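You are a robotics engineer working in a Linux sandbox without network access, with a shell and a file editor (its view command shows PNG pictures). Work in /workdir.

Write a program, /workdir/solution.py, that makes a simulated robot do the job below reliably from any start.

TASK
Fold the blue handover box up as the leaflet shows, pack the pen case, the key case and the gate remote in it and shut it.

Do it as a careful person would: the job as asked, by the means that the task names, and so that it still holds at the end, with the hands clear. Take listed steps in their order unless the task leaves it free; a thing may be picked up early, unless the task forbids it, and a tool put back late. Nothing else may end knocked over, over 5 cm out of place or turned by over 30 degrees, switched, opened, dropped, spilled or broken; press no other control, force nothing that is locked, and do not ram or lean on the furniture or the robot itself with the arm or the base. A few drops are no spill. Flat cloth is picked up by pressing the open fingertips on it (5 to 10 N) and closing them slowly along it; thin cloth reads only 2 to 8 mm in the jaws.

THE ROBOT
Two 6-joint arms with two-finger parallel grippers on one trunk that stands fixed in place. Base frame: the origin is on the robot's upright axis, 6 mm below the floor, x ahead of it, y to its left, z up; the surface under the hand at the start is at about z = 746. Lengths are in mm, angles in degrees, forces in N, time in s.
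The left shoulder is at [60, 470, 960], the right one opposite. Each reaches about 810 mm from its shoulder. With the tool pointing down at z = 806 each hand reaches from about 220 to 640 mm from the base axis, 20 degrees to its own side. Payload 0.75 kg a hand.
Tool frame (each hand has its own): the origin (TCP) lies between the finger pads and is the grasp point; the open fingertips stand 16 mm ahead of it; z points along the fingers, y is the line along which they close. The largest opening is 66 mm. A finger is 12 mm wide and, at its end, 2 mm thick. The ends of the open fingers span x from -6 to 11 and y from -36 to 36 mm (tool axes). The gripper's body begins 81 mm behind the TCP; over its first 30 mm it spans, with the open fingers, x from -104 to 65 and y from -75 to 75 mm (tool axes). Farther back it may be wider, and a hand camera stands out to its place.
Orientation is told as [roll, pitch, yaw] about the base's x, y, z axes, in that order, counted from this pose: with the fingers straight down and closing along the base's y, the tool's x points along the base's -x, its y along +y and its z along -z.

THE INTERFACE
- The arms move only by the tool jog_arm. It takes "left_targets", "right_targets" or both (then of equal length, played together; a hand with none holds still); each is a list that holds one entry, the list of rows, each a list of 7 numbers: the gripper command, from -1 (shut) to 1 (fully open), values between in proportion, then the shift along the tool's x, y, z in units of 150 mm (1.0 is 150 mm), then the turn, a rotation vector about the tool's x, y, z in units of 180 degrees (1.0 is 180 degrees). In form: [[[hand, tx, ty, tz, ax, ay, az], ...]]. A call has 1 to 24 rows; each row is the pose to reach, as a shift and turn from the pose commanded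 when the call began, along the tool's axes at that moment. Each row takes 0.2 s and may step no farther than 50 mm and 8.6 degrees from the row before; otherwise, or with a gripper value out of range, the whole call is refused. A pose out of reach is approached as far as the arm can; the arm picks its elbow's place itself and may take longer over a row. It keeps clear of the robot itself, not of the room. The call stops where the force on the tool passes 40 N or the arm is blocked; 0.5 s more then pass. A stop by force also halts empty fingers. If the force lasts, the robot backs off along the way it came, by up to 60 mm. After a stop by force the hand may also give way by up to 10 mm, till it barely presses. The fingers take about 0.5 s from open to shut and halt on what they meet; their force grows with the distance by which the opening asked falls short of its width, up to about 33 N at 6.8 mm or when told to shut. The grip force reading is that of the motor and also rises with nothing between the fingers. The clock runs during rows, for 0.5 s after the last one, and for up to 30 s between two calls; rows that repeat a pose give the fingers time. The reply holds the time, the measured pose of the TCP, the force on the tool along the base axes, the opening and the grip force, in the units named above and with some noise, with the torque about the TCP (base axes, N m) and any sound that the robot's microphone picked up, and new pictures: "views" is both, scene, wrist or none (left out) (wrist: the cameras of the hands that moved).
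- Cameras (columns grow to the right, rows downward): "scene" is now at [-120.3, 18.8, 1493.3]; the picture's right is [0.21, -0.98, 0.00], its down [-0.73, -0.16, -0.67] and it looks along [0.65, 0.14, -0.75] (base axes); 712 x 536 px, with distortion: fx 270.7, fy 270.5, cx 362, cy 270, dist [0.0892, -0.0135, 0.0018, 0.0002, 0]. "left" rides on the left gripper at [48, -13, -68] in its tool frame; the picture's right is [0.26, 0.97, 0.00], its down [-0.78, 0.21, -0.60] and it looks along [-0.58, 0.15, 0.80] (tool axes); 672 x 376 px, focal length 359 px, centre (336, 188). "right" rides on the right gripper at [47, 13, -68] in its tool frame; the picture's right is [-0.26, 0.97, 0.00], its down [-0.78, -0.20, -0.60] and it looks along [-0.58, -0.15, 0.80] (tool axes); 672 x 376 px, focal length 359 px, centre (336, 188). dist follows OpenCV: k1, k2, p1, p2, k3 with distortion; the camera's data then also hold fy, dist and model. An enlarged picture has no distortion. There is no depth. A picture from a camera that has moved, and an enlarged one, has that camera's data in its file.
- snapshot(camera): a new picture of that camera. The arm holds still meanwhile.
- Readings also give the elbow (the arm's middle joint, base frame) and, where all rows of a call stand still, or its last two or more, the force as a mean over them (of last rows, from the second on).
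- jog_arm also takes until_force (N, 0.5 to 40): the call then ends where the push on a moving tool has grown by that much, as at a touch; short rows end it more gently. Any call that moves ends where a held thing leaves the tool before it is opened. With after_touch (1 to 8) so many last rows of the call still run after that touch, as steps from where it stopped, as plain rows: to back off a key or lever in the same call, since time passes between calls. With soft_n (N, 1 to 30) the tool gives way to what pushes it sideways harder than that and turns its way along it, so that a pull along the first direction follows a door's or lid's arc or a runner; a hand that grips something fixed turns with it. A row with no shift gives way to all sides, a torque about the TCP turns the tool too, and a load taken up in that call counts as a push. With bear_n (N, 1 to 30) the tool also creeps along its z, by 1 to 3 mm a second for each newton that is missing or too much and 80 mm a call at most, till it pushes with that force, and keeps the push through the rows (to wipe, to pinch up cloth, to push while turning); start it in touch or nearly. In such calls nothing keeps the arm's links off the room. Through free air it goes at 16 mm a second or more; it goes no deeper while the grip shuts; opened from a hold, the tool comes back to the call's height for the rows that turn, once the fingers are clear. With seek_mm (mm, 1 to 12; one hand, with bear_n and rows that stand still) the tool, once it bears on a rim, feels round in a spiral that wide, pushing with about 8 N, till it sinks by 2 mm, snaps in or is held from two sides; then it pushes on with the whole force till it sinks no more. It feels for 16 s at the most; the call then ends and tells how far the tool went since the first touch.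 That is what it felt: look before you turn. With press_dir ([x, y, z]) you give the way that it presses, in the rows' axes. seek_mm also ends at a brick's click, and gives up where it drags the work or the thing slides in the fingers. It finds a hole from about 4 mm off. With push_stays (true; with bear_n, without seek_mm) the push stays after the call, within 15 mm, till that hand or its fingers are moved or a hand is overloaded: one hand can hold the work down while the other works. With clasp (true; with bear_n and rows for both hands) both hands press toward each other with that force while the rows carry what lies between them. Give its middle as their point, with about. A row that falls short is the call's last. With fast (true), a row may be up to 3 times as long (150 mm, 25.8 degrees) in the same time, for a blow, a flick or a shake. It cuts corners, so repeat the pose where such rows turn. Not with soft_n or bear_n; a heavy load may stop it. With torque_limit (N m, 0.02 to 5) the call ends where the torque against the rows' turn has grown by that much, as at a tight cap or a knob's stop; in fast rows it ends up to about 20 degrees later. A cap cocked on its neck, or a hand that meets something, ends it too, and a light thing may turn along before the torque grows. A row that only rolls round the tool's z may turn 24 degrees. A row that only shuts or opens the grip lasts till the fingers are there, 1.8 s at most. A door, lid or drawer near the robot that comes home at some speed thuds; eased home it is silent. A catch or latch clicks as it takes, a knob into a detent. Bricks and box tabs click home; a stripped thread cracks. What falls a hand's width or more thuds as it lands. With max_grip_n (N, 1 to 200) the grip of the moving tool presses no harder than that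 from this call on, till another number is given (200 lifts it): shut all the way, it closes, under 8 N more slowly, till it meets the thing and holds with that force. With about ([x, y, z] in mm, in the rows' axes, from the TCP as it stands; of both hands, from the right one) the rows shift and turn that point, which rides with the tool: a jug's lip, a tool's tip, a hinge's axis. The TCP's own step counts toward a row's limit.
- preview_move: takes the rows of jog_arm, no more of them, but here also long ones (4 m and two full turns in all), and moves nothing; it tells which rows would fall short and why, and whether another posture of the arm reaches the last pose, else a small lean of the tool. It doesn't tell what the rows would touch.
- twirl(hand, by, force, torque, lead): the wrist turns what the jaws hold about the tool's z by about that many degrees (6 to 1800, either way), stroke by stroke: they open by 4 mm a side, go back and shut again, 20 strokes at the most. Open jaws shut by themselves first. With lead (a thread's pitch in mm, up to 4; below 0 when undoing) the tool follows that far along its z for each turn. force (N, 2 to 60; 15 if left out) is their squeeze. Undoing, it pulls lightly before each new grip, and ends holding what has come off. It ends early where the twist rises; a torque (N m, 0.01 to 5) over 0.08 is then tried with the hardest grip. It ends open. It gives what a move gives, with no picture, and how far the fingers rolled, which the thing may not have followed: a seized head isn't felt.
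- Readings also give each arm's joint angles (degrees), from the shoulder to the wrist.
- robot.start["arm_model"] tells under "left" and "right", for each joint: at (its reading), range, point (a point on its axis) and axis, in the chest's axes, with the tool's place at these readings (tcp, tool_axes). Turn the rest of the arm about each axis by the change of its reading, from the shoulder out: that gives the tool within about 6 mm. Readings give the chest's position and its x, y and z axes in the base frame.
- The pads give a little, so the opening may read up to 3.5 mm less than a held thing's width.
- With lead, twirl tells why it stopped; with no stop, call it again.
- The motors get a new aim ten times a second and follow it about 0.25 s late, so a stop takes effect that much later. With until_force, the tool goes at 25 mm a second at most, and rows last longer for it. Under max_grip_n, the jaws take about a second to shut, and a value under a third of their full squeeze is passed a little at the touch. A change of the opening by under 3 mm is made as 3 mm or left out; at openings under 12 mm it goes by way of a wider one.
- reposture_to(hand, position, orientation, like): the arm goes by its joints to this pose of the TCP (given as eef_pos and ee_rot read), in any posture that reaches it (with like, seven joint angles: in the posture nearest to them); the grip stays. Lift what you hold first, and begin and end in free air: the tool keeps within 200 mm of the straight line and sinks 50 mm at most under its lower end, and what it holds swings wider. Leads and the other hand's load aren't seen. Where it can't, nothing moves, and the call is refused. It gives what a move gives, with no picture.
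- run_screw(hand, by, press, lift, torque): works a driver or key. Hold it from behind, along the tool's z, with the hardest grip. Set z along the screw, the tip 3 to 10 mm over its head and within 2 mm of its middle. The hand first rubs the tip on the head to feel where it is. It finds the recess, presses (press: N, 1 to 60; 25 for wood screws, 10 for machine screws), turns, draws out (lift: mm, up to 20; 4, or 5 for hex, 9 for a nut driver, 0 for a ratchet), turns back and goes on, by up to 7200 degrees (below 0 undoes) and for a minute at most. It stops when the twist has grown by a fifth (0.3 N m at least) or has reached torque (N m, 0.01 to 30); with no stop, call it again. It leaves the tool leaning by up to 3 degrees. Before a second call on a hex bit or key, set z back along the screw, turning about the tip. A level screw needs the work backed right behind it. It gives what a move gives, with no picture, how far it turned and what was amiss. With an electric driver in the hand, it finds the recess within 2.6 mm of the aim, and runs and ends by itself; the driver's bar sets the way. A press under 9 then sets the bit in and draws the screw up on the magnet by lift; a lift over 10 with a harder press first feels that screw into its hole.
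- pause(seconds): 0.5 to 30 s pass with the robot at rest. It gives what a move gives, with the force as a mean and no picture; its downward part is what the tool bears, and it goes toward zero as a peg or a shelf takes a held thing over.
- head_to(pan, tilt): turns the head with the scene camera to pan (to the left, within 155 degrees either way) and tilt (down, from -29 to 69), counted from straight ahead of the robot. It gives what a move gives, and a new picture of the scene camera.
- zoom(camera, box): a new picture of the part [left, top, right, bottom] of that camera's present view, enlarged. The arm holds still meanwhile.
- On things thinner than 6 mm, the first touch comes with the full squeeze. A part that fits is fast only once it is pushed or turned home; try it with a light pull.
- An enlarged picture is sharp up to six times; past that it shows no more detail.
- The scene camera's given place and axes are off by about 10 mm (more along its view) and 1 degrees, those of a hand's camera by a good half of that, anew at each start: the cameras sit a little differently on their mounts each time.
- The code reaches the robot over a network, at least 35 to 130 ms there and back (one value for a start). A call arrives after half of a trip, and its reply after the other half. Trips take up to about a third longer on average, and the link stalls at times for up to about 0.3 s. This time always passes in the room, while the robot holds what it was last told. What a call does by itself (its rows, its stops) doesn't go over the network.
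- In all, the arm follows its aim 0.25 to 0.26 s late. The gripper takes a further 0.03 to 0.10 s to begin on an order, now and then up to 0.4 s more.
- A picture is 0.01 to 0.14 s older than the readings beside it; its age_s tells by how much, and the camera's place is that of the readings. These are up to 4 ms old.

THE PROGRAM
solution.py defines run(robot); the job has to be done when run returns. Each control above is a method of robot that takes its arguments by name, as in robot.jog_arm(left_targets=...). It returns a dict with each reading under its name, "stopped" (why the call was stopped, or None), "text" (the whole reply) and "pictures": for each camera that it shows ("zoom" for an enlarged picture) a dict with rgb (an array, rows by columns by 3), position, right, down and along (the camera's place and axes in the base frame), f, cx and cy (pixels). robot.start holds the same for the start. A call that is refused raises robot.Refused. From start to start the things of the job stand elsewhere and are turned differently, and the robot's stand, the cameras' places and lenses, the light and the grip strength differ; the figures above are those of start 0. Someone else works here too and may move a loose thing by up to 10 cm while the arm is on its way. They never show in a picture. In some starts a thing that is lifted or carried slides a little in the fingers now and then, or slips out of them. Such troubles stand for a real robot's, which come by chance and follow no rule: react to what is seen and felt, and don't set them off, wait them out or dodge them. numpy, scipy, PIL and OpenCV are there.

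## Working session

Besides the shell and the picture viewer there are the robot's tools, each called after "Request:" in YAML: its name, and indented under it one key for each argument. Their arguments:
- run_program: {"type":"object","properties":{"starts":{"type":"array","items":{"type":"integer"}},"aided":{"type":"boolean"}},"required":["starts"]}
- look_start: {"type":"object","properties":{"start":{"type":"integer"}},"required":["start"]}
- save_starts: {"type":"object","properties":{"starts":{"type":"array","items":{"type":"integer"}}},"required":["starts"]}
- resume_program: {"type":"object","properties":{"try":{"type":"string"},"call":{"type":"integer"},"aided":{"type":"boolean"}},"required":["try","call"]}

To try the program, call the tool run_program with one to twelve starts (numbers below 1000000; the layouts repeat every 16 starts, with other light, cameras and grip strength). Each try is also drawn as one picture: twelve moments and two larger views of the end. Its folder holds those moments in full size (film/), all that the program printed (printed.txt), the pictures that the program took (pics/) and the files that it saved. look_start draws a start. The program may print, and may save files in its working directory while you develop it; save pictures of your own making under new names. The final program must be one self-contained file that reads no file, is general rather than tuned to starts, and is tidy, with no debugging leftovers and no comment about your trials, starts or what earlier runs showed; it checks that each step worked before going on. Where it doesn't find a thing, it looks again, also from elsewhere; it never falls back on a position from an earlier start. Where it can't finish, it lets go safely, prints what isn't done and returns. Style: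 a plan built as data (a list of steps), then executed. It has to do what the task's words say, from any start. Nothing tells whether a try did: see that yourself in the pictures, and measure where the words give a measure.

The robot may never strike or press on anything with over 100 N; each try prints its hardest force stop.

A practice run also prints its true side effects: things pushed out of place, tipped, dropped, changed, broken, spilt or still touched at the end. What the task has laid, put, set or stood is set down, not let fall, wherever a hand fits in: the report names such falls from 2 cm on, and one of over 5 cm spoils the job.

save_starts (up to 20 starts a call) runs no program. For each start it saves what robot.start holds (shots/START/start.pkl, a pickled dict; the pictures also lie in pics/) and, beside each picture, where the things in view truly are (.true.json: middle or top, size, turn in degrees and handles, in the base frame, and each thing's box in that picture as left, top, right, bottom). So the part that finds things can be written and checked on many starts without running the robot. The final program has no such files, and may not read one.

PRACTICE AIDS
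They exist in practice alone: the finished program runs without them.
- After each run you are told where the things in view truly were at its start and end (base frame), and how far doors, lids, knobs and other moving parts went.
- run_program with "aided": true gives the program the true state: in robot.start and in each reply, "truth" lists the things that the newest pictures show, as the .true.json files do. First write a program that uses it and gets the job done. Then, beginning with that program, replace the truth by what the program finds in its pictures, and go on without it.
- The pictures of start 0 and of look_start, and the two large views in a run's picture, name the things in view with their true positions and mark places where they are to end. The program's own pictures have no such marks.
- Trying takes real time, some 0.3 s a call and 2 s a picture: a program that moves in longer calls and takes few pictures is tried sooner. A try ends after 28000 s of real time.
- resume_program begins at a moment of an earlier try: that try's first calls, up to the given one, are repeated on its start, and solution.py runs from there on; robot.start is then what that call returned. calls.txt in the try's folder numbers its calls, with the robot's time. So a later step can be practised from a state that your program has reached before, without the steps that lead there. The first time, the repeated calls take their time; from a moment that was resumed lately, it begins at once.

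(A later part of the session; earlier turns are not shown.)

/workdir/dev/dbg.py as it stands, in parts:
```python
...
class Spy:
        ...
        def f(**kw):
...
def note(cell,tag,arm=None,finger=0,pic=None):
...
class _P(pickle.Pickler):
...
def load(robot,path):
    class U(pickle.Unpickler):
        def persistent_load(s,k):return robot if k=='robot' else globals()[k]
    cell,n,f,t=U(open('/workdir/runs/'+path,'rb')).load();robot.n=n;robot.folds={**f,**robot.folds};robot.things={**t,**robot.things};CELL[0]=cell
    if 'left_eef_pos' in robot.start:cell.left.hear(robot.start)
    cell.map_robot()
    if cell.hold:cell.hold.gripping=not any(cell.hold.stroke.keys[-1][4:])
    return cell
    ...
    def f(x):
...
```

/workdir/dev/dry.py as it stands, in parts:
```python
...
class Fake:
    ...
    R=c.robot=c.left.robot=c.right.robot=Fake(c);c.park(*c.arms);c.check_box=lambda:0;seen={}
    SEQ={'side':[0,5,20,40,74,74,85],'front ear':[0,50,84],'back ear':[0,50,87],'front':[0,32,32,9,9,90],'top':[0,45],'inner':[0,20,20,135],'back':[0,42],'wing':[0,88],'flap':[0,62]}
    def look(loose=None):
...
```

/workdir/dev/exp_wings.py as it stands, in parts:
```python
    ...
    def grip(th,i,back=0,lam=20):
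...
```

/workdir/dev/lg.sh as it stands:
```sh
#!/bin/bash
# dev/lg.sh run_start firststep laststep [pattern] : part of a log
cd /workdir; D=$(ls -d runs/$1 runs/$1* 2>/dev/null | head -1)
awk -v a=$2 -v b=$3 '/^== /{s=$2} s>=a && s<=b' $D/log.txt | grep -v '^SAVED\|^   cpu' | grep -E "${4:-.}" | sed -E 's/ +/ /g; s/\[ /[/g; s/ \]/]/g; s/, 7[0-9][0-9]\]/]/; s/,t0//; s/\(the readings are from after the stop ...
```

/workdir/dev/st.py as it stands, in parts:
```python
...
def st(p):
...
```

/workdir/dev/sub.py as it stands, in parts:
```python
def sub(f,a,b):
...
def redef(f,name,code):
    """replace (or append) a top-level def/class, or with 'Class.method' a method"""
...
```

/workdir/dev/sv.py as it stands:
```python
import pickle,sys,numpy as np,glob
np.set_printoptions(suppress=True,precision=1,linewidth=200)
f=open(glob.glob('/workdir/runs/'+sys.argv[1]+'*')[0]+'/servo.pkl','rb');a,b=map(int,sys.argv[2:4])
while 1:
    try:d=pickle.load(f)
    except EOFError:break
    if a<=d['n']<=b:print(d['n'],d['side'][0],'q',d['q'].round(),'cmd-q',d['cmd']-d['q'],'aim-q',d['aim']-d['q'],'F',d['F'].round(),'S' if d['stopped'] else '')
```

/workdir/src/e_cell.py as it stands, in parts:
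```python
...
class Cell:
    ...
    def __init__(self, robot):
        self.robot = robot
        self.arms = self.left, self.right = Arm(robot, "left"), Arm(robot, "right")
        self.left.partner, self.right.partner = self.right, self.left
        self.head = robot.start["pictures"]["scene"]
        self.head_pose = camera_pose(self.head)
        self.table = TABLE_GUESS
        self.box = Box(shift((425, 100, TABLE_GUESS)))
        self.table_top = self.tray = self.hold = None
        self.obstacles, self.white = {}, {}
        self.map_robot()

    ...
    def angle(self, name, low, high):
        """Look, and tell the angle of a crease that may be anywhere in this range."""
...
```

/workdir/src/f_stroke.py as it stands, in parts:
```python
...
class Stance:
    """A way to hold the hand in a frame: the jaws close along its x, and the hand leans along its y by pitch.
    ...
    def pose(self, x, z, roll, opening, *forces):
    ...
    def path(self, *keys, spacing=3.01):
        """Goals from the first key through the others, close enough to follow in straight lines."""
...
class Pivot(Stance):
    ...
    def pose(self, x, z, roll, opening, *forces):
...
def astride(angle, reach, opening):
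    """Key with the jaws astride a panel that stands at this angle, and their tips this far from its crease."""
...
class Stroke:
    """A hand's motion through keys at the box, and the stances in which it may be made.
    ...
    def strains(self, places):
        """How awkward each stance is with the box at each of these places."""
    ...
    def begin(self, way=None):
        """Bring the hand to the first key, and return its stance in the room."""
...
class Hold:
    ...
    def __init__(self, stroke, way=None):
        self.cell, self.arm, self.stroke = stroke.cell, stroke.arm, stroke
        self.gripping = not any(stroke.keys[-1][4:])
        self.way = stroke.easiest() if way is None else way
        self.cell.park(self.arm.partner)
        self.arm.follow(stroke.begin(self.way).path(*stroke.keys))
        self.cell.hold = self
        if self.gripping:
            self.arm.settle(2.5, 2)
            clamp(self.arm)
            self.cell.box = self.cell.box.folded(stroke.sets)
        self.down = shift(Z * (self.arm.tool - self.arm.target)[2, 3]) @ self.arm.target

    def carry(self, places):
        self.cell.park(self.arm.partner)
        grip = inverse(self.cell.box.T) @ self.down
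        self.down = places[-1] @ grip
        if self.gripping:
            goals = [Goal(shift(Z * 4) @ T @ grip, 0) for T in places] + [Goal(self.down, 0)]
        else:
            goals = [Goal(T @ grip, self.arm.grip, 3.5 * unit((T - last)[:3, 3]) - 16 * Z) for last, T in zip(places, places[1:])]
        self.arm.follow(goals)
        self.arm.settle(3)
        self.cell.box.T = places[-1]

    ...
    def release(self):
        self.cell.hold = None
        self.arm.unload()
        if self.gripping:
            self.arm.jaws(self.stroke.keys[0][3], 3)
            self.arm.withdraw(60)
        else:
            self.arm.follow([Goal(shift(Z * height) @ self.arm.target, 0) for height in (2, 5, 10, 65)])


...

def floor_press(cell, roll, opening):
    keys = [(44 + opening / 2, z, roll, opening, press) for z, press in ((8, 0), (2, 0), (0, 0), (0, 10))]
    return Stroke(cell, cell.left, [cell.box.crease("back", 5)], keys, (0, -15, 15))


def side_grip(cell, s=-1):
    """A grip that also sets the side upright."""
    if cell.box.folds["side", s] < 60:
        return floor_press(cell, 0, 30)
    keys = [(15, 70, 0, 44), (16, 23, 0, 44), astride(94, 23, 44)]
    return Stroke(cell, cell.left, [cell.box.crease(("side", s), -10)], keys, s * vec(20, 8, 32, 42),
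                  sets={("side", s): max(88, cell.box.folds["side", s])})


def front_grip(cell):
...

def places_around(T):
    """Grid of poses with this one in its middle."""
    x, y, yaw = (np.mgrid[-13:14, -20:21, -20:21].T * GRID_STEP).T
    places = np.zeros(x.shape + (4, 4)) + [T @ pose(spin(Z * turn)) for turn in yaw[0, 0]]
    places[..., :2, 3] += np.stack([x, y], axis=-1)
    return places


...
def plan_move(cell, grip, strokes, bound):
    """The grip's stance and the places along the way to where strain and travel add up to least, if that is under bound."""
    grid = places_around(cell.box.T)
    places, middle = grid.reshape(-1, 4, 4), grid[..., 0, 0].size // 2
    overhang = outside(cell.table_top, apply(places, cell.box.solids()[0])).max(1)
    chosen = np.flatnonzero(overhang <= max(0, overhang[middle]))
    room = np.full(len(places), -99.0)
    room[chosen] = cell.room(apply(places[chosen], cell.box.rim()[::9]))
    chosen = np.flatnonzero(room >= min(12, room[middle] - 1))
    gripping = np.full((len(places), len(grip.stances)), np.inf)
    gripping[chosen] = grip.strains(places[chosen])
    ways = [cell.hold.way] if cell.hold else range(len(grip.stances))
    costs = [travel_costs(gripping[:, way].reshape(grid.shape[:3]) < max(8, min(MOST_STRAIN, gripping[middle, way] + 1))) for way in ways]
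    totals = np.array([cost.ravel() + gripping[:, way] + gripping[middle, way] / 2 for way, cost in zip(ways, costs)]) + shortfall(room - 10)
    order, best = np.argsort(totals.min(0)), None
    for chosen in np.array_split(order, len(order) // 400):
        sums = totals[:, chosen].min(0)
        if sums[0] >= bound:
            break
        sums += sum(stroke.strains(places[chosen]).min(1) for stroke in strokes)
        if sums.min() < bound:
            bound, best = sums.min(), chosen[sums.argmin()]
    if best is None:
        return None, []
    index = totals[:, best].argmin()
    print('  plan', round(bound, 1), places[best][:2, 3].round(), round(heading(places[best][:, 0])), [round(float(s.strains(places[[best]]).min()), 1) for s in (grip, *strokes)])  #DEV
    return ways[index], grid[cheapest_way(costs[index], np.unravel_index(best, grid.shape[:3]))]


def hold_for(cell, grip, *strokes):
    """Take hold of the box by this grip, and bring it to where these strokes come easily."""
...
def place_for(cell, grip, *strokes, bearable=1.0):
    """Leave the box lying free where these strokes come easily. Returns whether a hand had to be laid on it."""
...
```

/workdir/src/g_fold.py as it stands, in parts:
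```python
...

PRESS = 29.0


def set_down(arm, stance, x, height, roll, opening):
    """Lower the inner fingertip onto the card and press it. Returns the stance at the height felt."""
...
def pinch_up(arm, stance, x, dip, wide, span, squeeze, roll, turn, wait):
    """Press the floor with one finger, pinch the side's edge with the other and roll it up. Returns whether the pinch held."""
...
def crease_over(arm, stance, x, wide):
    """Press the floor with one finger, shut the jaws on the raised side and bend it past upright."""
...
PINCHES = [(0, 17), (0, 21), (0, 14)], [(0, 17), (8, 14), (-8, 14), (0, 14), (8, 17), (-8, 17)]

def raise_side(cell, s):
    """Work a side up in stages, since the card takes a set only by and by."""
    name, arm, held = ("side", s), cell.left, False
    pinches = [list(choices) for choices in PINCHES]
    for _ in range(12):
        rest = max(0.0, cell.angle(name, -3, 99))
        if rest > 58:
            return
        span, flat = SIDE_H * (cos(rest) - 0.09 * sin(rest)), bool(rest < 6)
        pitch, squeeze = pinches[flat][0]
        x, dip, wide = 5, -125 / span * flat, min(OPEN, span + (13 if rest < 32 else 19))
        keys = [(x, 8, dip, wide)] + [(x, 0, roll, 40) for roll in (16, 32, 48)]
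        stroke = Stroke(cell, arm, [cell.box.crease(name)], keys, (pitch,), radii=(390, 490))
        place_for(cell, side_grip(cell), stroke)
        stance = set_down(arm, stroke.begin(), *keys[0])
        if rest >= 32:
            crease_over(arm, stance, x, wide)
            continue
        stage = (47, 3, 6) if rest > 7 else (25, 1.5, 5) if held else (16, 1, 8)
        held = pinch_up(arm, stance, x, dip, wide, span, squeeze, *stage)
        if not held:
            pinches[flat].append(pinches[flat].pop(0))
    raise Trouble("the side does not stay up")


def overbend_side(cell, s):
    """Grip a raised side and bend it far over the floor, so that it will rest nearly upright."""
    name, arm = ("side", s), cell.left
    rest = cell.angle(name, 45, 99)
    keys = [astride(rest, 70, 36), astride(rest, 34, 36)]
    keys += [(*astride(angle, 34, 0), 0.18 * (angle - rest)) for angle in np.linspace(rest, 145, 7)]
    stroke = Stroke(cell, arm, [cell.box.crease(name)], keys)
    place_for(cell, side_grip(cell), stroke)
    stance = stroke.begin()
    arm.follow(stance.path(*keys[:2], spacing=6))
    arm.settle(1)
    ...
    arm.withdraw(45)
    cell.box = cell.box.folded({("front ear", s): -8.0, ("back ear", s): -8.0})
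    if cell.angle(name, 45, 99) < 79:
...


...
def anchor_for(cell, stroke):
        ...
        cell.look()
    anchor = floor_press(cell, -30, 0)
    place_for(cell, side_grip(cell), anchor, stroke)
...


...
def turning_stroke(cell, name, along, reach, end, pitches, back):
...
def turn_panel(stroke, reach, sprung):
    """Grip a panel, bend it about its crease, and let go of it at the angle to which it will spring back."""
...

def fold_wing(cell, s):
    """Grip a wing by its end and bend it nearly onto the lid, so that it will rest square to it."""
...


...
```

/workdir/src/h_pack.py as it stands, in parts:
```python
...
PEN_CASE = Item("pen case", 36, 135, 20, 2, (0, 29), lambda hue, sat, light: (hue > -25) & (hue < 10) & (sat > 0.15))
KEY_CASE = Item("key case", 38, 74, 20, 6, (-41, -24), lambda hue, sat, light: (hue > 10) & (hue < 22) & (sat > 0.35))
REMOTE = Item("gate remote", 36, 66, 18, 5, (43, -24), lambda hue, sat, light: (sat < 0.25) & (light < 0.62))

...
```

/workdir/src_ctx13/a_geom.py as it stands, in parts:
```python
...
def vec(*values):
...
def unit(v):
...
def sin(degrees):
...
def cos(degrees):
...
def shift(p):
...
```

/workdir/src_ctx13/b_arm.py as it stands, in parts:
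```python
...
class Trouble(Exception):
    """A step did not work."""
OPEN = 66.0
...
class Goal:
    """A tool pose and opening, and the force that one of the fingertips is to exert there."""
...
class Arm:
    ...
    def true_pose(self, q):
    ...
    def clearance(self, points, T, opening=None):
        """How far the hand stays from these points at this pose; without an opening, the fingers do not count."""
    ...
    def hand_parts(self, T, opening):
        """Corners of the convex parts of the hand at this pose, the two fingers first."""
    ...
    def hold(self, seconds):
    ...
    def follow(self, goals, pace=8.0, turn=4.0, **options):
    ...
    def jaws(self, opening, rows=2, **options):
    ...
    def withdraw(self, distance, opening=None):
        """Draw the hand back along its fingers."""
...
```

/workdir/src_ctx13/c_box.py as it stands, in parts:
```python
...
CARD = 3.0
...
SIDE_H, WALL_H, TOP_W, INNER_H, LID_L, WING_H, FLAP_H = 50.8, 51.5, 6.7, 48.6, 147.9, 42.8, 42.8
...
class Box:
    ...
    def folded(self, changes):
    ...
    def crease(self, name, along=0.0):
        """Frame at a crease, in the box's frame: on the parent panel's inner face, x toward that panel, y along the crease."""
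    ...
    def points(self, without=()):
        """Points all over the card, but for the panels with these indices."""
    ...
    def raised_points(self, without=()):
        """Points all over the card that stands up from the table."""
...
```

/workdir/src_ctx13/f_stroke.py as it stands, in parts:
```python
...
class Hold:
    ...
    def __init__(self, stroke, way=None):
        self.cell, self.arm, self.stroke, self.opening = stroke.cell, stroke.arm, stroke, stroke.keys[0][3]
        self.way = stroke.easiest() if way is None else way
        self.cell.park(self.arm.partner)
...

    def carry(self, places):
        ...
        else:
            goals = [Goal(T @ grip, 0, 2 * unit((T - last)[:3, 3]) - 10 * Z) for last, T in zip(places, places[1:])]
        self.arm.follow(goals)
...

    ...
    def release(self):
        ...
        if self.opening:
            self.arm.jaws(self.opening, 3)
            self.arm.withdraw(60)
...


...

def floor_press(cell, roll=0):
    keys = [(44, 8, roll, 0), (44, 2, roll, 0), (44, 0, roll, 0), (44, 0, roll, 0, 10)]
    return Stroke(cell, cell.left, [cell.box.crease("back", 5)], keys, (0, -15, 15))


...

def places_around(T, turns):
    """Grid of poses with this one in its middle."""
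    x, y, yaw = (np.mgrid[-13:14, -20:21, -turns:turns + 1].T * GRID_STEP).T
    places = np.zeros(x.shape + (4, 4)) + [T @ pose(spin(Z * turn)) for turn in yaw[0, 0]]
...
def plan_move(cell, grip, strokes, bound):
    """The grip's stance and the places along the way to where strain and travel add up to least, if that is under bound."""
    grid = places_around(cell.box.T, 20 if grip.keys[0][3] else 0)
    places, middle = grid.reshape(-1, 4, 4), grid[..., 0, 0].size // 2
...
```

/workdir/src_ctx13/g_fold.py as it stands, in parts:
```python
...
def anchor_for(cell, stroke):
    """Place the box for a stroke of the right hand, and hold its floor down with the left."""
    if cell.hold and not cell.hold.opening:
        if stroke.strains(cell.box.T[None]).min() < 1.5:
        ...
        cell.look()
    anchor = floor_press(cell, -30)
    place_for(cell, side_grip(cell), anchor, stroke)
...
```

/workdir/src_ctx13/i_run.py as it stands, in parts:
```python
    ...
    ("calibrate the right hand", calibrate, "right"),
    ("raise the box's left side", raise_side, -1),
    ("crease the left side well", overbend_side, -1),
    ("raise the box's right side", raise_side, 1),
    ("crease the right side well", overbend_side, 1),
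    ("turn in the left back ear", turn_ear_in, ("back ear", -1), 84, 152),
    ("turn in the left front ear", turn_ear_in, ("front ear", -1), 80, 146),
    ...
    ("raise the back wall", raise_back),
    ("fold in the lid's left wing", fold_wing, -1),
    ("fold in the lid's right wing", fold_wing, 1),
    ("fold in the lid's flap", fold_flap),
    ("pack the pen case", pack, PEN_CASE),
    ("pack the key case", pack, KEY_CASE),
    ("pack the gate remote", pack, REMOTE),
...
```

Request:
resume_program:
  try: "092_start15"
  call: 45
  aided: true

```text
start 15: the program ran to its end; ended at 583 s after 247 calls; force stops 0; side effects: none; picture: runs/093_start15/film.png
truly, at the start (base frame, mm): blue handover box middle [354.0, 232.0, 742.0], turned -18.0 degrees; pen case middle [461.0, -88.0, 756.0], turned -63.0 degrees; blue handover box inside top [355.0, 233.0, 744.0], turned -18.0 degrees; key case middle [335.0, -120.0, 756.0], turned -60.0 degrees; gate remote middle [412.0, -133.0, 755.0], turned -72.0 degrees; blue handover box right back ear middle [500.0, 294.0, 742.0], turned to 0.0 degrees (shut 90.0, open 0.0); blue handover box back wall middle [386.0, 331.0, 742.0], turned to -0.0 degrees (shut 90.0, open 0.0); blue handover box right lid wing middle [522.0, 396.0, 742.0], turned to 0.0 degrees (shut 90.0, open 0.0); blue handover box lid middle [417.0, 426.0, 742.0], turned to 0.0 degrees (shut 90.0, open 0.0); blue handover box right side middle [468.0, 195.0, 742.0], turned to 0.0 degrees (shut 90.0, open 0.0); handover box leaflet middle [684.0, 362.0, 873.0], turned -71.0 degrees; blue handover box left back ear middle [272.0, 367.0, 742.0], turned to 0.0 degrees (shut 90.0, open 0.0); blue handover box lid flap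 middle [446.0, 517.0, 742.0], turned to 0.0 degrees (shut 90.0, open 0.0); blue handover box left lid wing middle [314.0, 462.0, 742.0], turned to 0.0 degrees (shut 90.0, open 0.0); blue handover box left side middle [240.0, 268.0, 742.0], turned to 0.0 degrees (shut 90.0, open 0.0); blue handover box right front ear middle [436.0, 95.0, 742.0], turned to -0.0 degrees (shut 90.0, open 0.0)
truly, at the end (base frame, mm): blue handover box middle [443.0, 236.0, 742.0], turned 20.0 degrees; pen case middle [461.0, -88.0, 756.0], turned -63.0 degrees; gate remote middle [412.0, -133.0, 755.0], turned -72.0 degrees; blue handover box left side middle [353.0, 203.0, 768.0], turned to 85.9 degrees (shut 90.0, open 0.0); blue handover box left front ear middle [385.0, 103.0, 767.0], turned to -7.3 degrees (shut 90.0, open 0.0); blue handover box left back ear middle [313.0, 299.0, 767.0], turned to -7.5 degrees (shut 90.0, open 0.0); blue handover box front wall middle [479.0, 137.0, 742.0], turned to -0.0 degrees (shut 90.0, open 0.0); blue handover box back wall middle [407.0, 334.0, 742.0], turned to 0.1 degrees (shut 90.0, open 0.0); blue handover box wall top middle [489.0, 110.0, 742.0], turned to -0.0 degrees (shut 90.0, open 0.0); blue handover box inner wall middle [498.0, 83.0, 742.0], turned to 0.0 degrees (shut 90.0, open 0.0); blue handover box left lid wing middle [269.0, 393.0, 742.0], turned to 0.0 degrees (shut 90.0, open 0.0); blue handover box right side middle [555.0, 277.0, 742.0], turned to 0.2 degrees (shut 90.0, open 0.0); blue handover box lid middle [372.0, 427.0, 742.0], turned to -0.1 degrees (shut 90.0, open 0.0); blue handover box right front ear middle [591.0, 178.0, 743.0], turned to 0.5 degrees (shut 90.0, open 0.0); blue handover box right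 back ear middle [519.0, 375.0, 742.0], turned to 0.3 degrees (shut 90.0, open 0.0); blue handover box right lid wing middle [474.0, 468.0, 742.0], turned to 0.1 degrees (shut 90.0, open 0.0)
truly, parts that move: blue handover box right back ear turns from 90 (shut) to 0 (open) degrees: 0 at the start, 0 to 0.3 on the way, 0.3 at the end; blue handover box back wall turns from 90 (shut) to 0 (open) degrees: -0 at the start, -0 to 0.3 on the way, 0.1 at the end; blue handover box right lid wing turns from 90 (shut) to 0 (open) degrees: 0 at the start, 0 to 0.1 on the way, 0.1 at the end; blue handover box lid turns from 90 (shut) to 0 (open) degrees: 0 at the start, -0.1 to 0.3 on the way, -0.1 at the end; blue handover box right side turns from 90 (shut) to 0 (open) degrees: 0 at the start, 0 to 0.2 on the way, 0.2 at the end; blue handover box left back ear turns from 90 (shut) to 0 (open) degrees: 0 at the start, -19.3 to 0 on the way, -7.5 at the end; blue handover box lid flap turns from 90 (shut) to 0 (open) degrees: 0 at the start, 0 to 0 on the way, 0 at the end; blue handover box left lid wing turns from 90 (shut) to 0 (open) degrees: 0 at the start, 0 to 0 on the way, 0 at the end
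```

Request:
resume_program:
  try: "092_start1"
  call: 672
  aided: true

```text
start 1: the program ran to its end; ended at 1588 s after 34 calls; force stops 0; side effects: keybox front is still touched; keybox inner is still touched; picture: runs/094_start1/film.png
truly, at the start (base frame, mm): blue handover box middle [512.0, 216.0, 733.0], turned -27.0 degrees; pen case middle [372.0, -117.0, 746.0], turned -130.0 degrees; blue handover box inside top [513.0, 217.0, 734.0], turned -27.0 degrees; key case middle [294.0, -12.0, 746.0], turned -127.0 degrees; gate remote middle [311.0, -88.0, 745.0], turned -139.0 degrees; blue handover box left front ear middle [357.0, 177.0, 733.0], turned to -0.0 degrees (shut 90.0, open 0.0); handover goods tray middle [325.0, -74.0, 736.0], turned -132.0 degrees; blue handover box left side middle [406.0, 271.0, 733.0], turned to 0.0 degrees (shut 90.0, open 0.0); blue handover box front wall middle [464.0, 122.0, 733.0], turned to -0.0 degrees (shut 90.0, open 0.0); blue handover box wall top middle [450.0, 97.0, 733.0], turned to -0.0 degrees (shut 90.0, open 0.0); blue handover box inner wall middle [437.0, 72.0, 733.0], turned to -0.0 degrees (shut 90.0, open 0.0); blue handover box left back ear middle [454.0, 363.0, 733.0], turned to 0.0 degrees (shut 90.0, open 0.0); blue handover box back wall middle [560.0, 309.0, 733.0], turned to -0.0 degrees (shut 90.0, open 0.0); blue handover box right front ear middle [570.0, 67.0, 733.0], turned to -0.0 degrees (shut 90.0, open 0.0); blue handover box right side middle [618.0, 160.0, 733.0], turned to 0.0 degrees (shut 90.0, open 0.0); blue handover box left lid wing middle [511.0, 450.0, 733.0], turned to 0.0 degrees (shut 90.0, open 0.0)
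truly, at the end (base frame, mm): blue handover box middle [474.0, 98.0, 733.0], turned 20.0 degrees; pen case middle [372.0, -117.0, 746.0], turned -130.0 degrees; blue handover box inside top [473.0, 99.0, 734.0], turned 20.0 degrees; key case middle [294.0, -12.0, 746.0], turned -127.0 degrees; blue handover box inner wall middle [499.0, 30.0, 759.0], turned to 91.1 degrees (shut 90.0, open 0.0); blue handover box front wall middle [501.0, 23.0, 759.0], turned to 89.5 degrees (shut 90.0, open 0.0); blue handover box wall top middle [500.0, 27.0, 784.0], turned to 89.4 degrees (shut 90.0, open 0.0); blue handover box left front ear middle [440.0, 4.0, 758.0], turned to 89.6 degrees (shut 90.0, open 0.0); blue handover box right front ear middle [561.0, 49.0, 759.0], turned to 89.6 degrees (shut 90.0, open 0.0); blue handover box left side middle [386.0, 65.0, 759.0], turned to 90.8 degrees (shut 90.0, open 0.0); blue handover box lid flap middle [383.0, 344.0, 854.0], turned to -8.4 degrees (shut 90.0, open 0.0); blue handover box right side middle [562.0, 130.0, 759.0], turned to 89.2 degrees (shut 90.0, open 0.0); blue handover box right lid wing middle [497.0, 292.0, 821.0], turned to 89.4 degrees (shut 90.0, open 0.0); blue handover box left back ear middle [386.0, 148.0, 758.0], turned to 86.9 degrees (shut 90.0, open 0.0); blue handover box right back ear middle [508.0, 194.0, 759.0], turned to 84.5 degrees (shut 90.0, open 0.0); blue handover box back wall middle [439.0, 192.0, 748.0], turned to 34.5 degrees (shut 90.0, open 0.0)
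truly, parts that move: blue handover box left front ear turns from 90 (shut) to 0 (open) degrees: -0 at the start, -19.5 to 135.9 on the way, 89.6 at the end; blue handover box left side turns from 90 (shut) to 0 (open) degrees: 0 at the start, 0 to 144.8 on the way, 90.8 at the end; blue handover box front wall turns from 90 (shut) to 0 (open) degrees: -0 at the start, -0.1 to 90.4 on the way, 89.5 at the end; blue handover box wall top turns from 90 (shut) to 0 (open) degrees: -0 at the start, -0 to 97.1 on the way, 89.4 at the end; blue handover box inner wall turns from 90 (shut) to 0 (open) degrees: -0 at the start, -0 to 106 on the way, 91.1 at the end; blue handover box left back ear turns from 90 (shut) to 0 (open) degrees: 0 at the start, -19.8 to 144.9 on the way, 86.9 at the end; blue handover box back wall turns from 90 (shut) to 0 (open) degrees: -0 at the start, -0.9 to 34.8 on the way, 34.5 at the end; blue handover box right front ear turns from 90 (shut) to 0 (open) degrees: -0 at the start, -18.2 to 137.1 on the way, 89.6 at the end
```

Request:
resume_program:
  try: "092_start11"
  call: 683
  aided: true

```text
start 11: the program ran to its end; ended at 1650 s after 42 calls; force stops 0; side effects: none; picture: runs/095_start11/film.png
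truly, at the start (base frame, mm): blue handover box middle [479.0, 88.0, 735.0], turned 5.0 degrees; pen case middle [532.0, -244.0, 748.0], turned -76.0 degrees; blue handover box inside top [479.0, 90.0, 736.0], turned 5.0 degrees; key case middle [402.0, -246.0, 748.0], turned -73.0 degrees; gate remote middle [474.0, -277.0, 747.0], turned -85.0 degrees; blue handover box left side middle [360.0, 77.0, 735.0], turned to 0.0 degrees (shut 90.0, open 0.0); blue handover box left back ear middle [351.0, 181.0, 735.0], turned to 0.0 degrees (shut 90.0, open 0.0); handover goods tray middle [470.0, -257.0, 738.0], turned -78.0 degrees; blue handover box left front ear middle [369.0, -27.0, 735.0], turned to -0.0 degrees (shut 90.0, open 0.0); blue handover box left lid wing middle [352.0, 285.0, 735.0], turned to 0.0 degrees (shut 90.0, open 0.0); blue handover box inner wall middle [493.0, -74.0, 735.0], turned to -0.0 degrees (shut 90.0, open 0.0); blue handover box back wall middle [470.0, 192.0, 735.0], turned to -0.0 degrees (shut 90.0, open 0.0); blue handover box wall top middle [491.0, -45.0, 735.0], turned to -0.0 degrees (shut 90.0, open 0.0); blue handover box front wall middle [488.0, -17.0, 735.0], turned to -0.0 degrees (shut 90.0, open 0.0); blue handover box lid middle [461.0, 291.0, 735.0], turned to 0.0 degrees (shut 90.0, open 0.0)
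truly, at the end (base frame, mm): blue handover box middle [389.0, 5.0, 735.0], turned 24.0 degrees; pen case middle [380.0, 31.0, 746.0], turned -157.0 degrees; blue handover box inside top [388.0, 7.0, 736.0], turned 24.0 degrees; key case middle [360.0, -35.0, 746.0], turned 23.0 degrees
truly, parts that move: blue handover box left side turns from 90 (shut) to 0 (open) degrees: 0 at the start, 0 to 145.8 on the way, 89.7 at the end; blue handover box left back ear turns from 90 (shut) to 0 (open) degrees: 0 at the start, -22.4 to 145.4 on the way, 89.5 at the end; blue handover box left front ear turns from 90 (shut) to 0 (open) degrees: -0 at the start, -22.1 to 134.2 on the way, 89.6 at the end; blue handover box left lid wing turns from 90 (shut) to 0 (open) degrees: 0 at the start, -3.9 to 146.7 on the way, 88 at the end; blue handover box inner wall turns from 90 (shut) to 0 (open) degrees: -0 at the start, -0 to 107.4 on the way, 85.2 at the end; blue handover box back wall turns from 90 (shut) to 0 (open) degrees: -0 at the start, -0.6 to 90.5 on the way, 87.9 at the end; blue handover box wall top turns from 90 (shut) to 0 (open) degrees: -0 at the start, -0 to 95.9 on the way, 94 at the end; blue handover box front wall turns from 90 (shut) to 0 (open) degrees: -0 at the start, -0 to 90.4 on the way, 89.5 at the end
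```

```bash
cd /workdir; ls runs | tail -3; BOX=1 dev/lg.sh 093 4 5 'plan|look|While|TXT' | head; dev/lg.sh 094 19 19; cat > dev/shut.sh <<'E'
#!/bin/bash
cd /workdir; for D in runs/$1*; do echo -n "# ${D#runs/} "; dev/lg.sh ${D#runs/} 26 26 'spanned|ready|pushed|lowered' | sed -E 's/tip \[[-0-9.]+ ([^]]*)\] F \[[^]]*\]/(\1)/; s/\[[0-9]+\]//; s/ w ([0-9.]+) [0-9.]+//; s/ (I|L|R|T|[LR][FBW]|F)[=~][-0-9.]+//g; s/spanned \([^)]*\)//; s/pushed/p/; s/lowered/l/;s/\.[0-9]?//g' | tr -d '\n' | sed -E 's/ +/ /g' | tail -c 330; echo; done
E
chmod +x dev/shut.sh; dev/shut.sh 095; tail -1 runs/095*/log.txt
```

```text
093_start15
094_start1
095_start11
[46] look 492/497 [365. 248.] -17 L=-0.9(0.0)
 plan 1.0 [395. 233.] 33 [0.0, 0.0]
[56] look FAILED 18/294 [362. 233.] 43 
[59] look FAILED 21/364 [363. 234.] 42 
[61] look 492/498 [368. 234.] -15 
While trying to raise the box's left side: the left hand cannot get at the box
[63] look 492/498 [368. 234.] -15 L=-0.8(0.0)
 plan 0.9 [398. 234.] 35 [0.0, 0.0]
[76] look FAILED 22/326 [371. 229.] 27 
[79] look FAILED 24/397 [384. 231.] 33 
== 19
[673] look 471/507 [477. 105.] 30 B=33.6 flap=1.6(1.4) LW=0.6
 plan 1.2 [477. 90.] 10 [0.3, 0.1]
[676] look 466/484 [479. 93.] 10 
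WING -1 250 27 162
 stroke left -77 -1 0 0.1
[680] clamp tip [-121.4 214.8 100.9] F [-0.7 0. 1.7] w 1.8 33.1 L=90.9 R=89.2 LF=89.6 RF=89.6 LB=87.0 RB~84.5 F=89.5 T=89.5 I=91.1 B~34.5 lid=3.4 flap=1.4 RW~1.4
[683] turned tip [-63.1 207.2 110.3] F [-5.4 2.3 0.2] w 4.3 33.0 box[476, 96],11,t1 lid=-3.5 flap=-19.2 LW=147.3
[687] look 474/549 [481. 92.] 10 B=32.5 flap=-7.1(-7.6) LW=91.5(87.5)
[688] look 501/550 [481. 92.] 10 B=34.2 flap=-12.1(-7.6) RW=-3.1
 plan 0.9 [481. 92.] 20 [0.2, 0.1]
[694] look 527/575 [480. 90.] 20 
WING 1 246 33 162
 stroke left 77 1 0 0.1
[698] clamp tip [127. 216.1 92.3] F [2.2 1.1 1.5] w 1.8 33.2 lid=0.9 flap=-7.6 LW~87.5 RW=-2.5
[701] turned tip [55.6 209.8 105.1] F [0.7 -1.3 1.5] w 3.2 33.5 box[474, 98],20,t1 lid=-1.6 flap=-20.6 RW=150.6
[705] look 540/574 [479. 91.] 20 B=33.4 flap=-9.8(-8.4) RW=90.5(89.4)
# 095_start11  lid=66 ready 66 (-96 102) p -2 (-58 75) B=85 lid=75 flap=114 p -2 (-58 74) p -2 (-58 72) p 0 (-61 77) flap=107 l (-62 70) lid=78 flap=103 l (-64 64) lid=81 flap=102 l (-67 57) B=87 lid=86 flap=91
ALL DONE box[389, 5, 735],24,t0 L~89.7 R~89.7 LF~89.6 RF~89.6 LB~89.5 RB~89.5 F~89.5 T~94.0 I~85.2 B~87.9 lid~94.6 flap~85.1 LW~88.0 RW~88.0
```

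```bash
cd /workdir && BOX=1 dev/lg.sh 093 4 5 'plan|look [0-9]|While|TXT|stroke' | sed -n '1,22p' | cut -c1-120; python3 dev/sv.py 093_start15 49 54 | cut -c1-170; python3 dev/sv.py 093_start15 69 74 | cut -c1-170;  python3 dev/pinch.py '093*' | cut -c1-600
```

```text
 plan 1.0 [395. 233.] 33 [0.0, 0.0]
 stroke left 0 1 0 0.0
While trying to raise the box's left side: the left hand cannot get at the box
 plan 0.9 [398. 234.] 35 [0.0, 0.0]
 stroke left 0 1 0 0.0
While trying to raise the box's left side: the left hand cannot get at the box
 plan 0.8 [404. 229.] 27 [0.0, 0.1]
 stroke left 0 1 0 0.0
While trying to raise the box's left side: the left hand cannot get at the box
 plan 0.8 [422. 244.] 29 [0.0, 0.0]
 stroke left 0 1 0 0.0
While trying to raise the box's left side: the left hand cannot get at the box
 plan 0.6 [449. 245.] 24 [0.0, 0.0]
 stroke left 0 1 0 0.0
 stroke left 0 1 0 3.0
 plan 0.4 [447. 251.] 22 [0.0, 0.1]
 stroke left 0 1 0 0.0
 stroke left 8 1 0 4.1
 plan 0.4 [452. 249.] 22 [0.0, 0.0]
 stroke left 0 1 0 0.0
 stroke left 0 1 0 2.8
 plan 0.3 [444. 247.] 21 [0.0, 0.0]
50 l q [-34.  25. 118.  -0.  34. 157.] cmd-q [-0.2 -0.3  0.  -0.1 -0.2 -0.1] aim-q [-0.  -0.   0.1  0.1 -0.  -0.3] F [ 1. -1.  2.] 
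51 l q [-34.  26. 118.  -0.  33. 157.] cmd-q [-0.2  0.4  0.2  0.1 -0.1 -0.1] aim-q [ 0.   0.2  0.  -0.  -0.  -0.3] F [-1. -0. 14.] 
52 l q [-36.  27. 116.  -0.  35. 104.] cmd-q [-0.7  0.7 -0.6 -0.7 -0.5  0. ] aim-q [-0.3  0.3 -0.6 -0.3 -0.3  0.2] F [-6.  7. 17.] 
53 l q [-36.  27. 115.  -1.  35. 104.] cmd-q [-1.   0.6 -0.4 -0.2 -0.8  0.1] aim-q [-0.3 -0.1  0.2  0.5 -0.3 -0. ] F [-6.  7. 17.] 
54 l q [-36.  28. 115.  -1.  35. 104.] cmd-q [-0.2 -0.2 -0.6 -0.2 -0.3  0.1] aim-q [-0.  -0.1  0.4  0.2 -0.5  0. ] F [-2.  4.  6.] 
69 l q [-36.  26. 116.  -1.  35. 153.] cmd-q [-0.2 -0.2  0.   0.3 -0.2 -0.5] aim-q [-0.  -0.   0.1  0.4 -0.  -0.7] F [ 1. -1.  1.] 
70 l q [-36.  27. 116.  -0.  34. 152.] cmd-q [-0.   0.4  0.3 -0.  -0.1  0.1] aim-q [ 0.1  0.2  0.  -0.1 -0.  -0.1] F [-0.  2. 14.] 
71 l q [-37.  27. 116.   0.  35. 103.] cmd-q [ 1.3  0.6 -0.3  0.  -0.8 -0.9] aim-q [ 0.4  0.2 -0.4 -0.5 -0.6 -0.7] F [-11.   4.  20.] 
72 l q [-37.  27. 116.   0.  35. 101.] cmd-q [ 1.6  0.7 -0.5 -0.4 -0.9 -0.4] aim-q [ 0.3  0.1 -0.2 -0.4 -0.5  0.5] F [-10.   3.  20.] 
73 l q [-36.  28. 115.  -1.  35. 102.] cmd-q [ 1.5  0.7 -0.5  0.1 -0.9 -0.5] aim-q [-0.2 -0.   0.   0.5 -0.   0.2] F [-10.   2.  19.] 
74 l q [-36.  28. 115.  -2.  34. 101.] cmd-q [ 0.5 -0.1 -0.7 -0.1 -0.4  0.2] aim-q [-0.3 -0.1  0.3  1.   0.2  1.1] F [-4.  2. 10.] 
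093_start15 
   L: (-2.1 x1 z2.3 w54.8 g17 --) (-2.6 x1 z2.9 w54.0 g14 OK) (0.6 x0 z2.3 w53.6 g16 OK) (0.4 x-0 z2.3 w47.1 g17 OK) over
```

```bash
cd /workdir && grep -E "plan|look  |pressed" runs/093_start15/log.txt | sed -E 's/ +/ /g; s/[0-9]+\/[0-9]+//' | grep -v "L=.*(" | head -24 | cut -c1-110
```

```text
 plan 1.0 [395. 233.] 33 [0.0, 0.0]
[61 119s] look  [368. 234.] -15 
 plan 0.9 [398. 234.] 35 [0.0, 0.0]
[81 153s] look  [374. 229.] -13 
 plan 0.8 [404. 229.] 27 [0.0, 0.1]
[100 186s] look  [377. 229.] -11 
 plan 0.8 [422. 244.] 29 [0.0, 0.0]
[122 223s] look  [404. 245.] -6 
 plan 0.6 [449. 245.] 24 [0.0, 0.0]
[142 256s] look  [443. 249.] 1 
[146 267s] pressed -2.6 tip [-88.2 -1. 2.5] F [ 0.7 0.3 16.8] w 66.0 0.1 box[433, 232, 742],1,t0 
 plan 0.4 [447. 251.] 22 [0.0, 0.1]
[173 312s] look  [432. 249.] 2 
[177 323s] pressed -2.4 tip [-88.7 3.7 3.3] F [ 2.5 -0.9 16.9] w 66.0 0.2 box[422, 232, 742],2,t0 
 plan 0.4 [452. 249.] 22 [0.0, 0.0]
[203 374s] look  [438. 248.] 3 
[207 385s] pressed 0.0 tip [-88.9 -1. 2.6] F [ 1.4 -0.2 23.9] w 63.5 0.0 box[428, 230, 742],3,t0 L=7.9
 plan 0.3 [444. 247.] 21 [0.0, 0.0]
[230 433s] look  [427. 240.] 0 
[234 443s] pressed -0.1 tip [-88.9 -1.4 2.3] F [ 1.8 -1.3 21.7] w 56.7 0.0 box[417, 223, 742],0,t0 L=27.2
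 plan 0.5 [433. 243.] 20 [0.0, 0.2]
[257 493s] look  [417. 237.] 1 
[261 504s] pressed -0.1 tip [-88.3 -0.3 2.5] F [ 2.7 -1. 21.1] w 51.8 0.7 box[406, 220, 742],0,t0 L=43.4
 plan 0.5 [451. 252.] 21 [0.0, 0.0]
```

```bash
cd /workdir && bash dev/ed.sh <<'E'
sub('f_stroke.py','''Goal(T @ grip, self.arm.grip, 3.5 * unit((T - last)[:3, 3]) - 16 * Z)''','''Goal(T @ grip, 0, 2 * unit((T - last)[:3, 3]) - 10 * Z)''')
redef('f_stroke.py','floor_press','''def floor_press(cell, roll=0):
    keys = [(44, 8, roll, 0), (44, 2, roll, 0), (44, 0, roll, 0), (44, 0, roll, 0, 10)]
    return Stroke(cell, cell.left, [cell.box.crease("back", 5)], keys, (0, -15, 15))
''')
sub('g_fold.py','floor_press(cell, -30, 0)','floor_press(cell, -30)')
sub('f_stroke.py','''def places_around(T):''','''def places_around(T, turns):''')
sub('f_stroke.py','-20:21, -20:21]','-20:21, -turns:turns + 1]')
sub('f_stroke.py','places_around(cell.box.T)','places_around(cell.box.T, 20 if grip.keys[0][3] else 0)')
sub('f_stroke.py','''        self.cell, self.arm, self.stroke = stroke.cell, stroke.arm, stroke
        self.gripping = not any(stroke.keys[-1][4:])
''','''        self.cell, self.arm, self.stroke, self.opening = stroke.cell, stroke.arm, stroke, stroke.keys[0][3]
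''')
sub('f_stroke.py','self.arm.jaws(self.stroke.keys[0][3], 3)','self.arm.jaws(self.opening, 3)')
sub('g_fold.py','cell.hold.gripping','cell.hold.opening')
redef('f_stroke.py','side_grip','''def side_grip(cell, s):
    """A grip that also sets the side upright."""
    name, keys = ("side", s), [(15, 70, 0, 44), (16, 23, 0, 44), astride(94, 23, 44)]
    return Stroke(cell, cell.left, [cell.box.crease(name, -10)], keys, s * vec(20, 8, 32, 42), sets={name: max(88, cell.box.folds[name])})


def left_hold(cell):
    """The left hand's way to move the box: by a side that stands, or else by dragging the flat blank."""
    standing = [s for s in (-1, 1) if cell.box.folds["side", s] > 58]
    return side_grip(cell, standing[0]) if standing else floor_press(cell)
''')
redef('g_fold.py','raise_side','''def pinch_stroke(cell, name, span, dip, wide, pitch):
    keys = [(PINCH_X, 8, dip, wide)] + [(PINCH_X, 0, roll, 40) for roll in (16, 32, 48)]
    return Stroke(cell, cell.left, [cell.box.crease(name)], keys, (pitch,), radii=(390, 490))


def order_sides(cell):
    """Begin with the side that is easier to get at; once it stands, the box can be moved by it."""
    cell.look()
    cell.sides.sort(key=lambda name: pinch_stroke(cell, name, 0, OPEN, 0).strains(cell.box.T[None]).min() + name[1] / 2)


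def raise_side(cell, number):
    """Work a side up in stages, since the card takes a set only by and by."""
    name, arm, held = cell.sides[number], cell.left, False
    pinches = [list(choices) for choices in PINCHES]
    for _ in range(14):
        rest = max(0.0, cell.angle(name, -3, 99))
        if rest > 58:
            return
        span, flat = SIDE_H * (cos(rest) - 0.09 * sin(rest)), bool(rest < 6)
        pitch, squeeze = pinches[flat][0]
        dip, wide = -125 / span * flat, min(OPEN, span + (13 if rest < 32 else 19))
        stroke = pinch_stroke(cell, name, dip, wide, pitch)
        place_for(cell, left_hold(cell), stroke)
        stance = set_down(arm, stroke.begin(), *stroke.keys[0])
        if rest >= 32:
            crease_over(arm, stance, PINCH_X, wide)
            continue
        stage = (47, 3, 6) if rest > 7 else (25, 1.5, 5) if held else (16, 1, 8)
        held = pinch_up(arm, stance, PINCH_X, dip, wide, span, squeeze, *stage)
        if not held:
            pinches[flat].append(pinches[flat].pop(0))
    raise Trouble("the side does not stay up")
''')
sub('g_fold.py','def pinch_stroke(cell, name, span, dip','def pinch_stroke(cell, name, dip')
sub('g_fold.py','PRESS = 29.0\n','PRESS = 29.0\nPINCH_X = 5.0\n')
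sub('g_fold.py','''def overbend_side(cell, s):''','''def overbend_side(cell, number):''')
sub('g_fold.py','''    name, arm = ("side", s), cell.left
    rest = cell.angle(name, 45, 99)''','''    name, arm = cell.sides[number], cell.left
    rest = cell.angle(name, 45, 99)''')
sub('g_fold.py','''{("front ear", s): -8.0, ("back ear", s): -8.0}''','''{("front ear", name[1]): -8.0, ("back ear", name[1]): -8.0}''')
sub('e_cell.py','''        self.obstacles, self.white = {}, {}
''','''        self.obstacles, self.white, self.sides = {}, {}, [("side", -1), ("side", 1)]
''')
sub('i_run.py','''    ("raise the box's left side", raise_side, -1),
    ("crease the left side well", overbend_side, -1),
    ("raise the box's right side", raise_side, 1),
    ("crease the right side well", overbend_side, 1),
''','''    ("choose the side to begin with", order_sides),
    ("raise the first side", raise_side, 0),
    ("crease the first side well", overbend_side, 0),
    ("raise the second side", raise_side, 1),
    ("crease the second side well", overbend_side, 1),
''')
redef('g_fold.py','fold_wing','''def wing_angle(cell, s):
    cell.look({"back": (21, 66), "flap": (-27, 6), ("wing", s): (-6, 111)})
    return cell.box.folds["wing", s]


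def fold_wing(cell, s):
    """Grip a wing by its end and bend it over the lid."""
    for _ in range(4):
        if wing_angle(cell, s) > 70:
            return
        stroke = turning_stroke(cell, ("wing", s), 250, 27, 148, (s * 72, s * 66, s * 77), 60)
        hold_for(cell, front_grip(cell), stroke)
        turn_panel(stroke, 27, 87)
    raise Trouble("the wing does not stay in")


def nipping(angle, slack):
    """Key with the jaws round the outside of a crease that is bent to this angle."""
    roll, reach = angle / 2, 30
    x, z = vec(reach, -CARD - 1.7 * sin(roll)) - 9 * vec(sin(roll), cos(roll)) + slack / 2 * vec(cos(roll), -sin(roll))
    return x, z, roll, 2 * reach * cos(roll) + CARD * sin(roll) + slack


def nip_wing(cell, s):
    """Squeeze a wing toward the lid, so that it will lean in a little and pass the box's side."""
    name, arm = ("wing", s), cell.left
    rest = wing_angle(cell, s)
    for end in (157, 161, 165):
        keys = [nipping(rest, 17)] + [nipping(angle, -1) for angle in np.linspace(rest, end, 9)]
        stroke = Stroke(cell, arm, [cell.box.crease(name, 225)], keys, s * vec(128, 140, 118), back=65)
        hold_for(cell, front_grip(cell), stroke)
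        stance = stroke.begin()
        arm.follow(stance.path(*keys, spacing=9), turn=6, max_grip_n=200)
        arm.hold(8)
        note(cell, 'nipped', arm, 0, 'slh')  #DEV
        arm.follow(stance.path(*keys[:1:-1], nipping(93, 17), spacing=9), turn=6)
        arm.withdraw(75)
        rest = wing_angle(cell, s)
        if rest > 90:
            return
    raise Trouble("the wing leans out")
''')
sub('i_run.py','''    ("fold in the lid's left wing", fold_wing, -1),
    ("fold in the lid's right wing", fold_wing, 1),
''','''    ("fold in the lid's left wing", fold_wing, -1),
    ("crease the left wing well", nip_wing, -1),
    ("fold in the lid's right wing", fold_wing, 1),
    ("crease the right wing well", nip_wing, 1),
''')
sub('h_pack.py','(-41, -24)','(-40, -24)');sub('h_pack.py','(43, -24)','(42, -24)')
E
sed -i 's/self\.gripping/self.opening/' src/f_stroke.py; sed -i 's/side_grip(cell)/left_hold(cell)/g' src/g_fold.py; sed -i '/cell.hold.gripping/d' dev/dbg.py; sed -i "s/'wing':\[0,88\]/'wing':[0,85,85,93]/" dev/dry.py
cat > /tmp/b.py <<'E'
exec(open('/workdir/dev/st.py').read())
c=st('092_start0/state_20.pkl')[0];a=c.left
for s in(-1,1):
 n=('wing',s)
 for flap in(-8,62):
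  for p in(110,118,128,140):
    o=[]
    for inner in(1,-1):
      S=Stance(c.box.T@c.box.crease(n,225),s*p,inner)
      for A,sl,bk in((85,17,65),(85,17,30),(85,17,0),(85,0,0),(120,0,0),(157,0,0)):
        k=nipping(A,sl);b=c.box.folded({n:A,'flap':flap});o.append(round(a.clearance(b.points(),S.pose(*k)@shift(-Z*bk),k[3])-1.5,1))
    if s==1 or flap<0:print(s,flap,p,*o,'low',round(np.vstack(a.hand_parts(S.pose(*nipping(85,17)),60))[:,2].min()-c.table))
print(nipping(85,17),nipping(157,-1))
E
python3 /tmp/b.py
```

```text
-1 -8 110 13.1 7.9 -3.6 -3.6 -5.1 -5.2 14.8 9.1 -0.2 -0.2 -4.1 -6.2 low 32
-1 -8 118 19.2 11.4 4.1 0.8 0.7 0.4 18.0 10.4 -5.8 -5.8 -6.0 -5.7 low 15
-1 -8 128 24.4 12.8 4.0 0.7 0.6 0.3 23.0 12.4 0.9 0.7 -0.0 -0.1 low -4
-1 -8 140 28.0 15.2 5.7 1.4 0.9 0.5 27.1 15.2 5.2 1.3 0.8 0.5 low -28
1 -8 110 14.8 9.1 3.1 0.5 0.5 0.2 13.1 7.9 -3.6 -3.6 -5.1 -5.2 low 54
1 -8 118 18.0 10.4 3.9 0.8 0.7 0.4 19.2 11.4 4.1 0.8 0.7 0.4 low 44
1 -8 128 23.0 12.4 3.8 0.7 0.6 0.3 24.4 12.8 4.0 0.7 0.6 0.3 low 31
1 -8 140 27.1 15.2 5.2 1.3 0.8 0.5 28.0 15.2 5.7 1.4 0.9 0.5 low 14
1 62 110 14.8 9.1 3.4 0.5 0.5 -6.2 15.3 9.4 3.5 0.4 0.3 -9.9 low 54
1 62 118 18.0 10.4 3.9 0.8 0.7 -1.4 19.2 11.4 4.1 0.8 0.7 -6.4 low 44
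1 62 128 23.0 12.4 3.8 0.7 0.6 0.3 24.4 12.8 4.0 0.7 0.6 0.3 low 31
1 62 140 27.1 15.2 5.2 1.3 0.8 0.5 28.0 15.2 5.7 1.4 0.9 0.5 low 14
(np.float64(30.18654549434511), np.float64(-16.52651614897085), 42.5, np.float64(63.26341083145442)) (np.float64(21.080993691203936), np.float64(-5.97022105529977), 78.5, np.float64(13.901850178894321))
```

```bash
cd /workdir && bash dev/ed.sh <<'E'
sub('g_fold.py','keys, s * vec(128, 140, 118), back=65)','keys, s * vec(126, 118, 133), (-s,), back=100)')
sub('g_fold.py','arm.withdraw(75)','arm.withdraw(100)')
E
python3 - <<'E'
p='/workdir/dev/dry.py';s=open(p).read()
s=s.replace("                rm=min(","""                fs=[f.name for f in __import__('traceback').extract_stack()]
                if a.side=='left' and 'nip_wing' in fs and 'approach' in fs or 'swing' in fs:
                    cp=s.c.box.raised_points()[::2];g=min(a.clearance(cp,a.true_pose(q),(x[0]+1)*33) for q,x in zip(Q[1:],rows[0]))
                    if g<2.5:print('   CARD',a.side,round(g),[f for f in fs if f not in('<module>',)][1:3])
                rm=min(""")
open(p,'w').write(s)
E
cat > dev/dry.sh <<'E'
export OMP_NUM_THREADS=1; cd /workdir; (python3 dev/dry.py $1 > /tmp/d1.txt 2>&1 &  python3 dev/dry.py $2 > /tmp/d2.txt 2>&1; wait); cat /tmp/d1.txt /tmp/d2.txt | sed -E 's/plan [012]\.[0-9] \[[^]]*\] -?[0-9]+ \[[^]]*\];? ?//g; s/transfer -?[0-9]+ -?1 [012]\.[0-9]* right 0//' | sed -E "s#dip -?[0-9.]+ -?[0-9.]+ *##g; s#stroke left -?[08] -?1 0 0\.[0-9];? ?##g; s#ear plan[^;]*;?##g" | grep -vE '^[0-9]+ [a-z_]+ [0-9]+s *$' | cut -c1-220
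E
timeout 575 bash dev/dry.sh "15 9 3 0" "1 6 8 5"
```

```text
##### 15 [365. 248.] -17 tray [ 414. -101.]
Traceback (most recent call last):
  File "/workdir/dev/dry.py", line 52, in <module>
    try:step(c,*args);break
        ~~~~^^^^^^^^^
  File "<string>", line 1466, in order_sides
AttributeError: 'Cell' object has no attribute 'sides'
##### 1 [517. 209.] -28 tray [324. -82.]
Traceback (most recent call last):
  File "/workdir/dev/dry.py", line 52, in <module>
    try:step(c,*args);break
        ~~~~^^^^^^^^^
  File "<string>", line 1466, in order_sides
AttributeError: 'Cell' object has no attribute 'sides'
```

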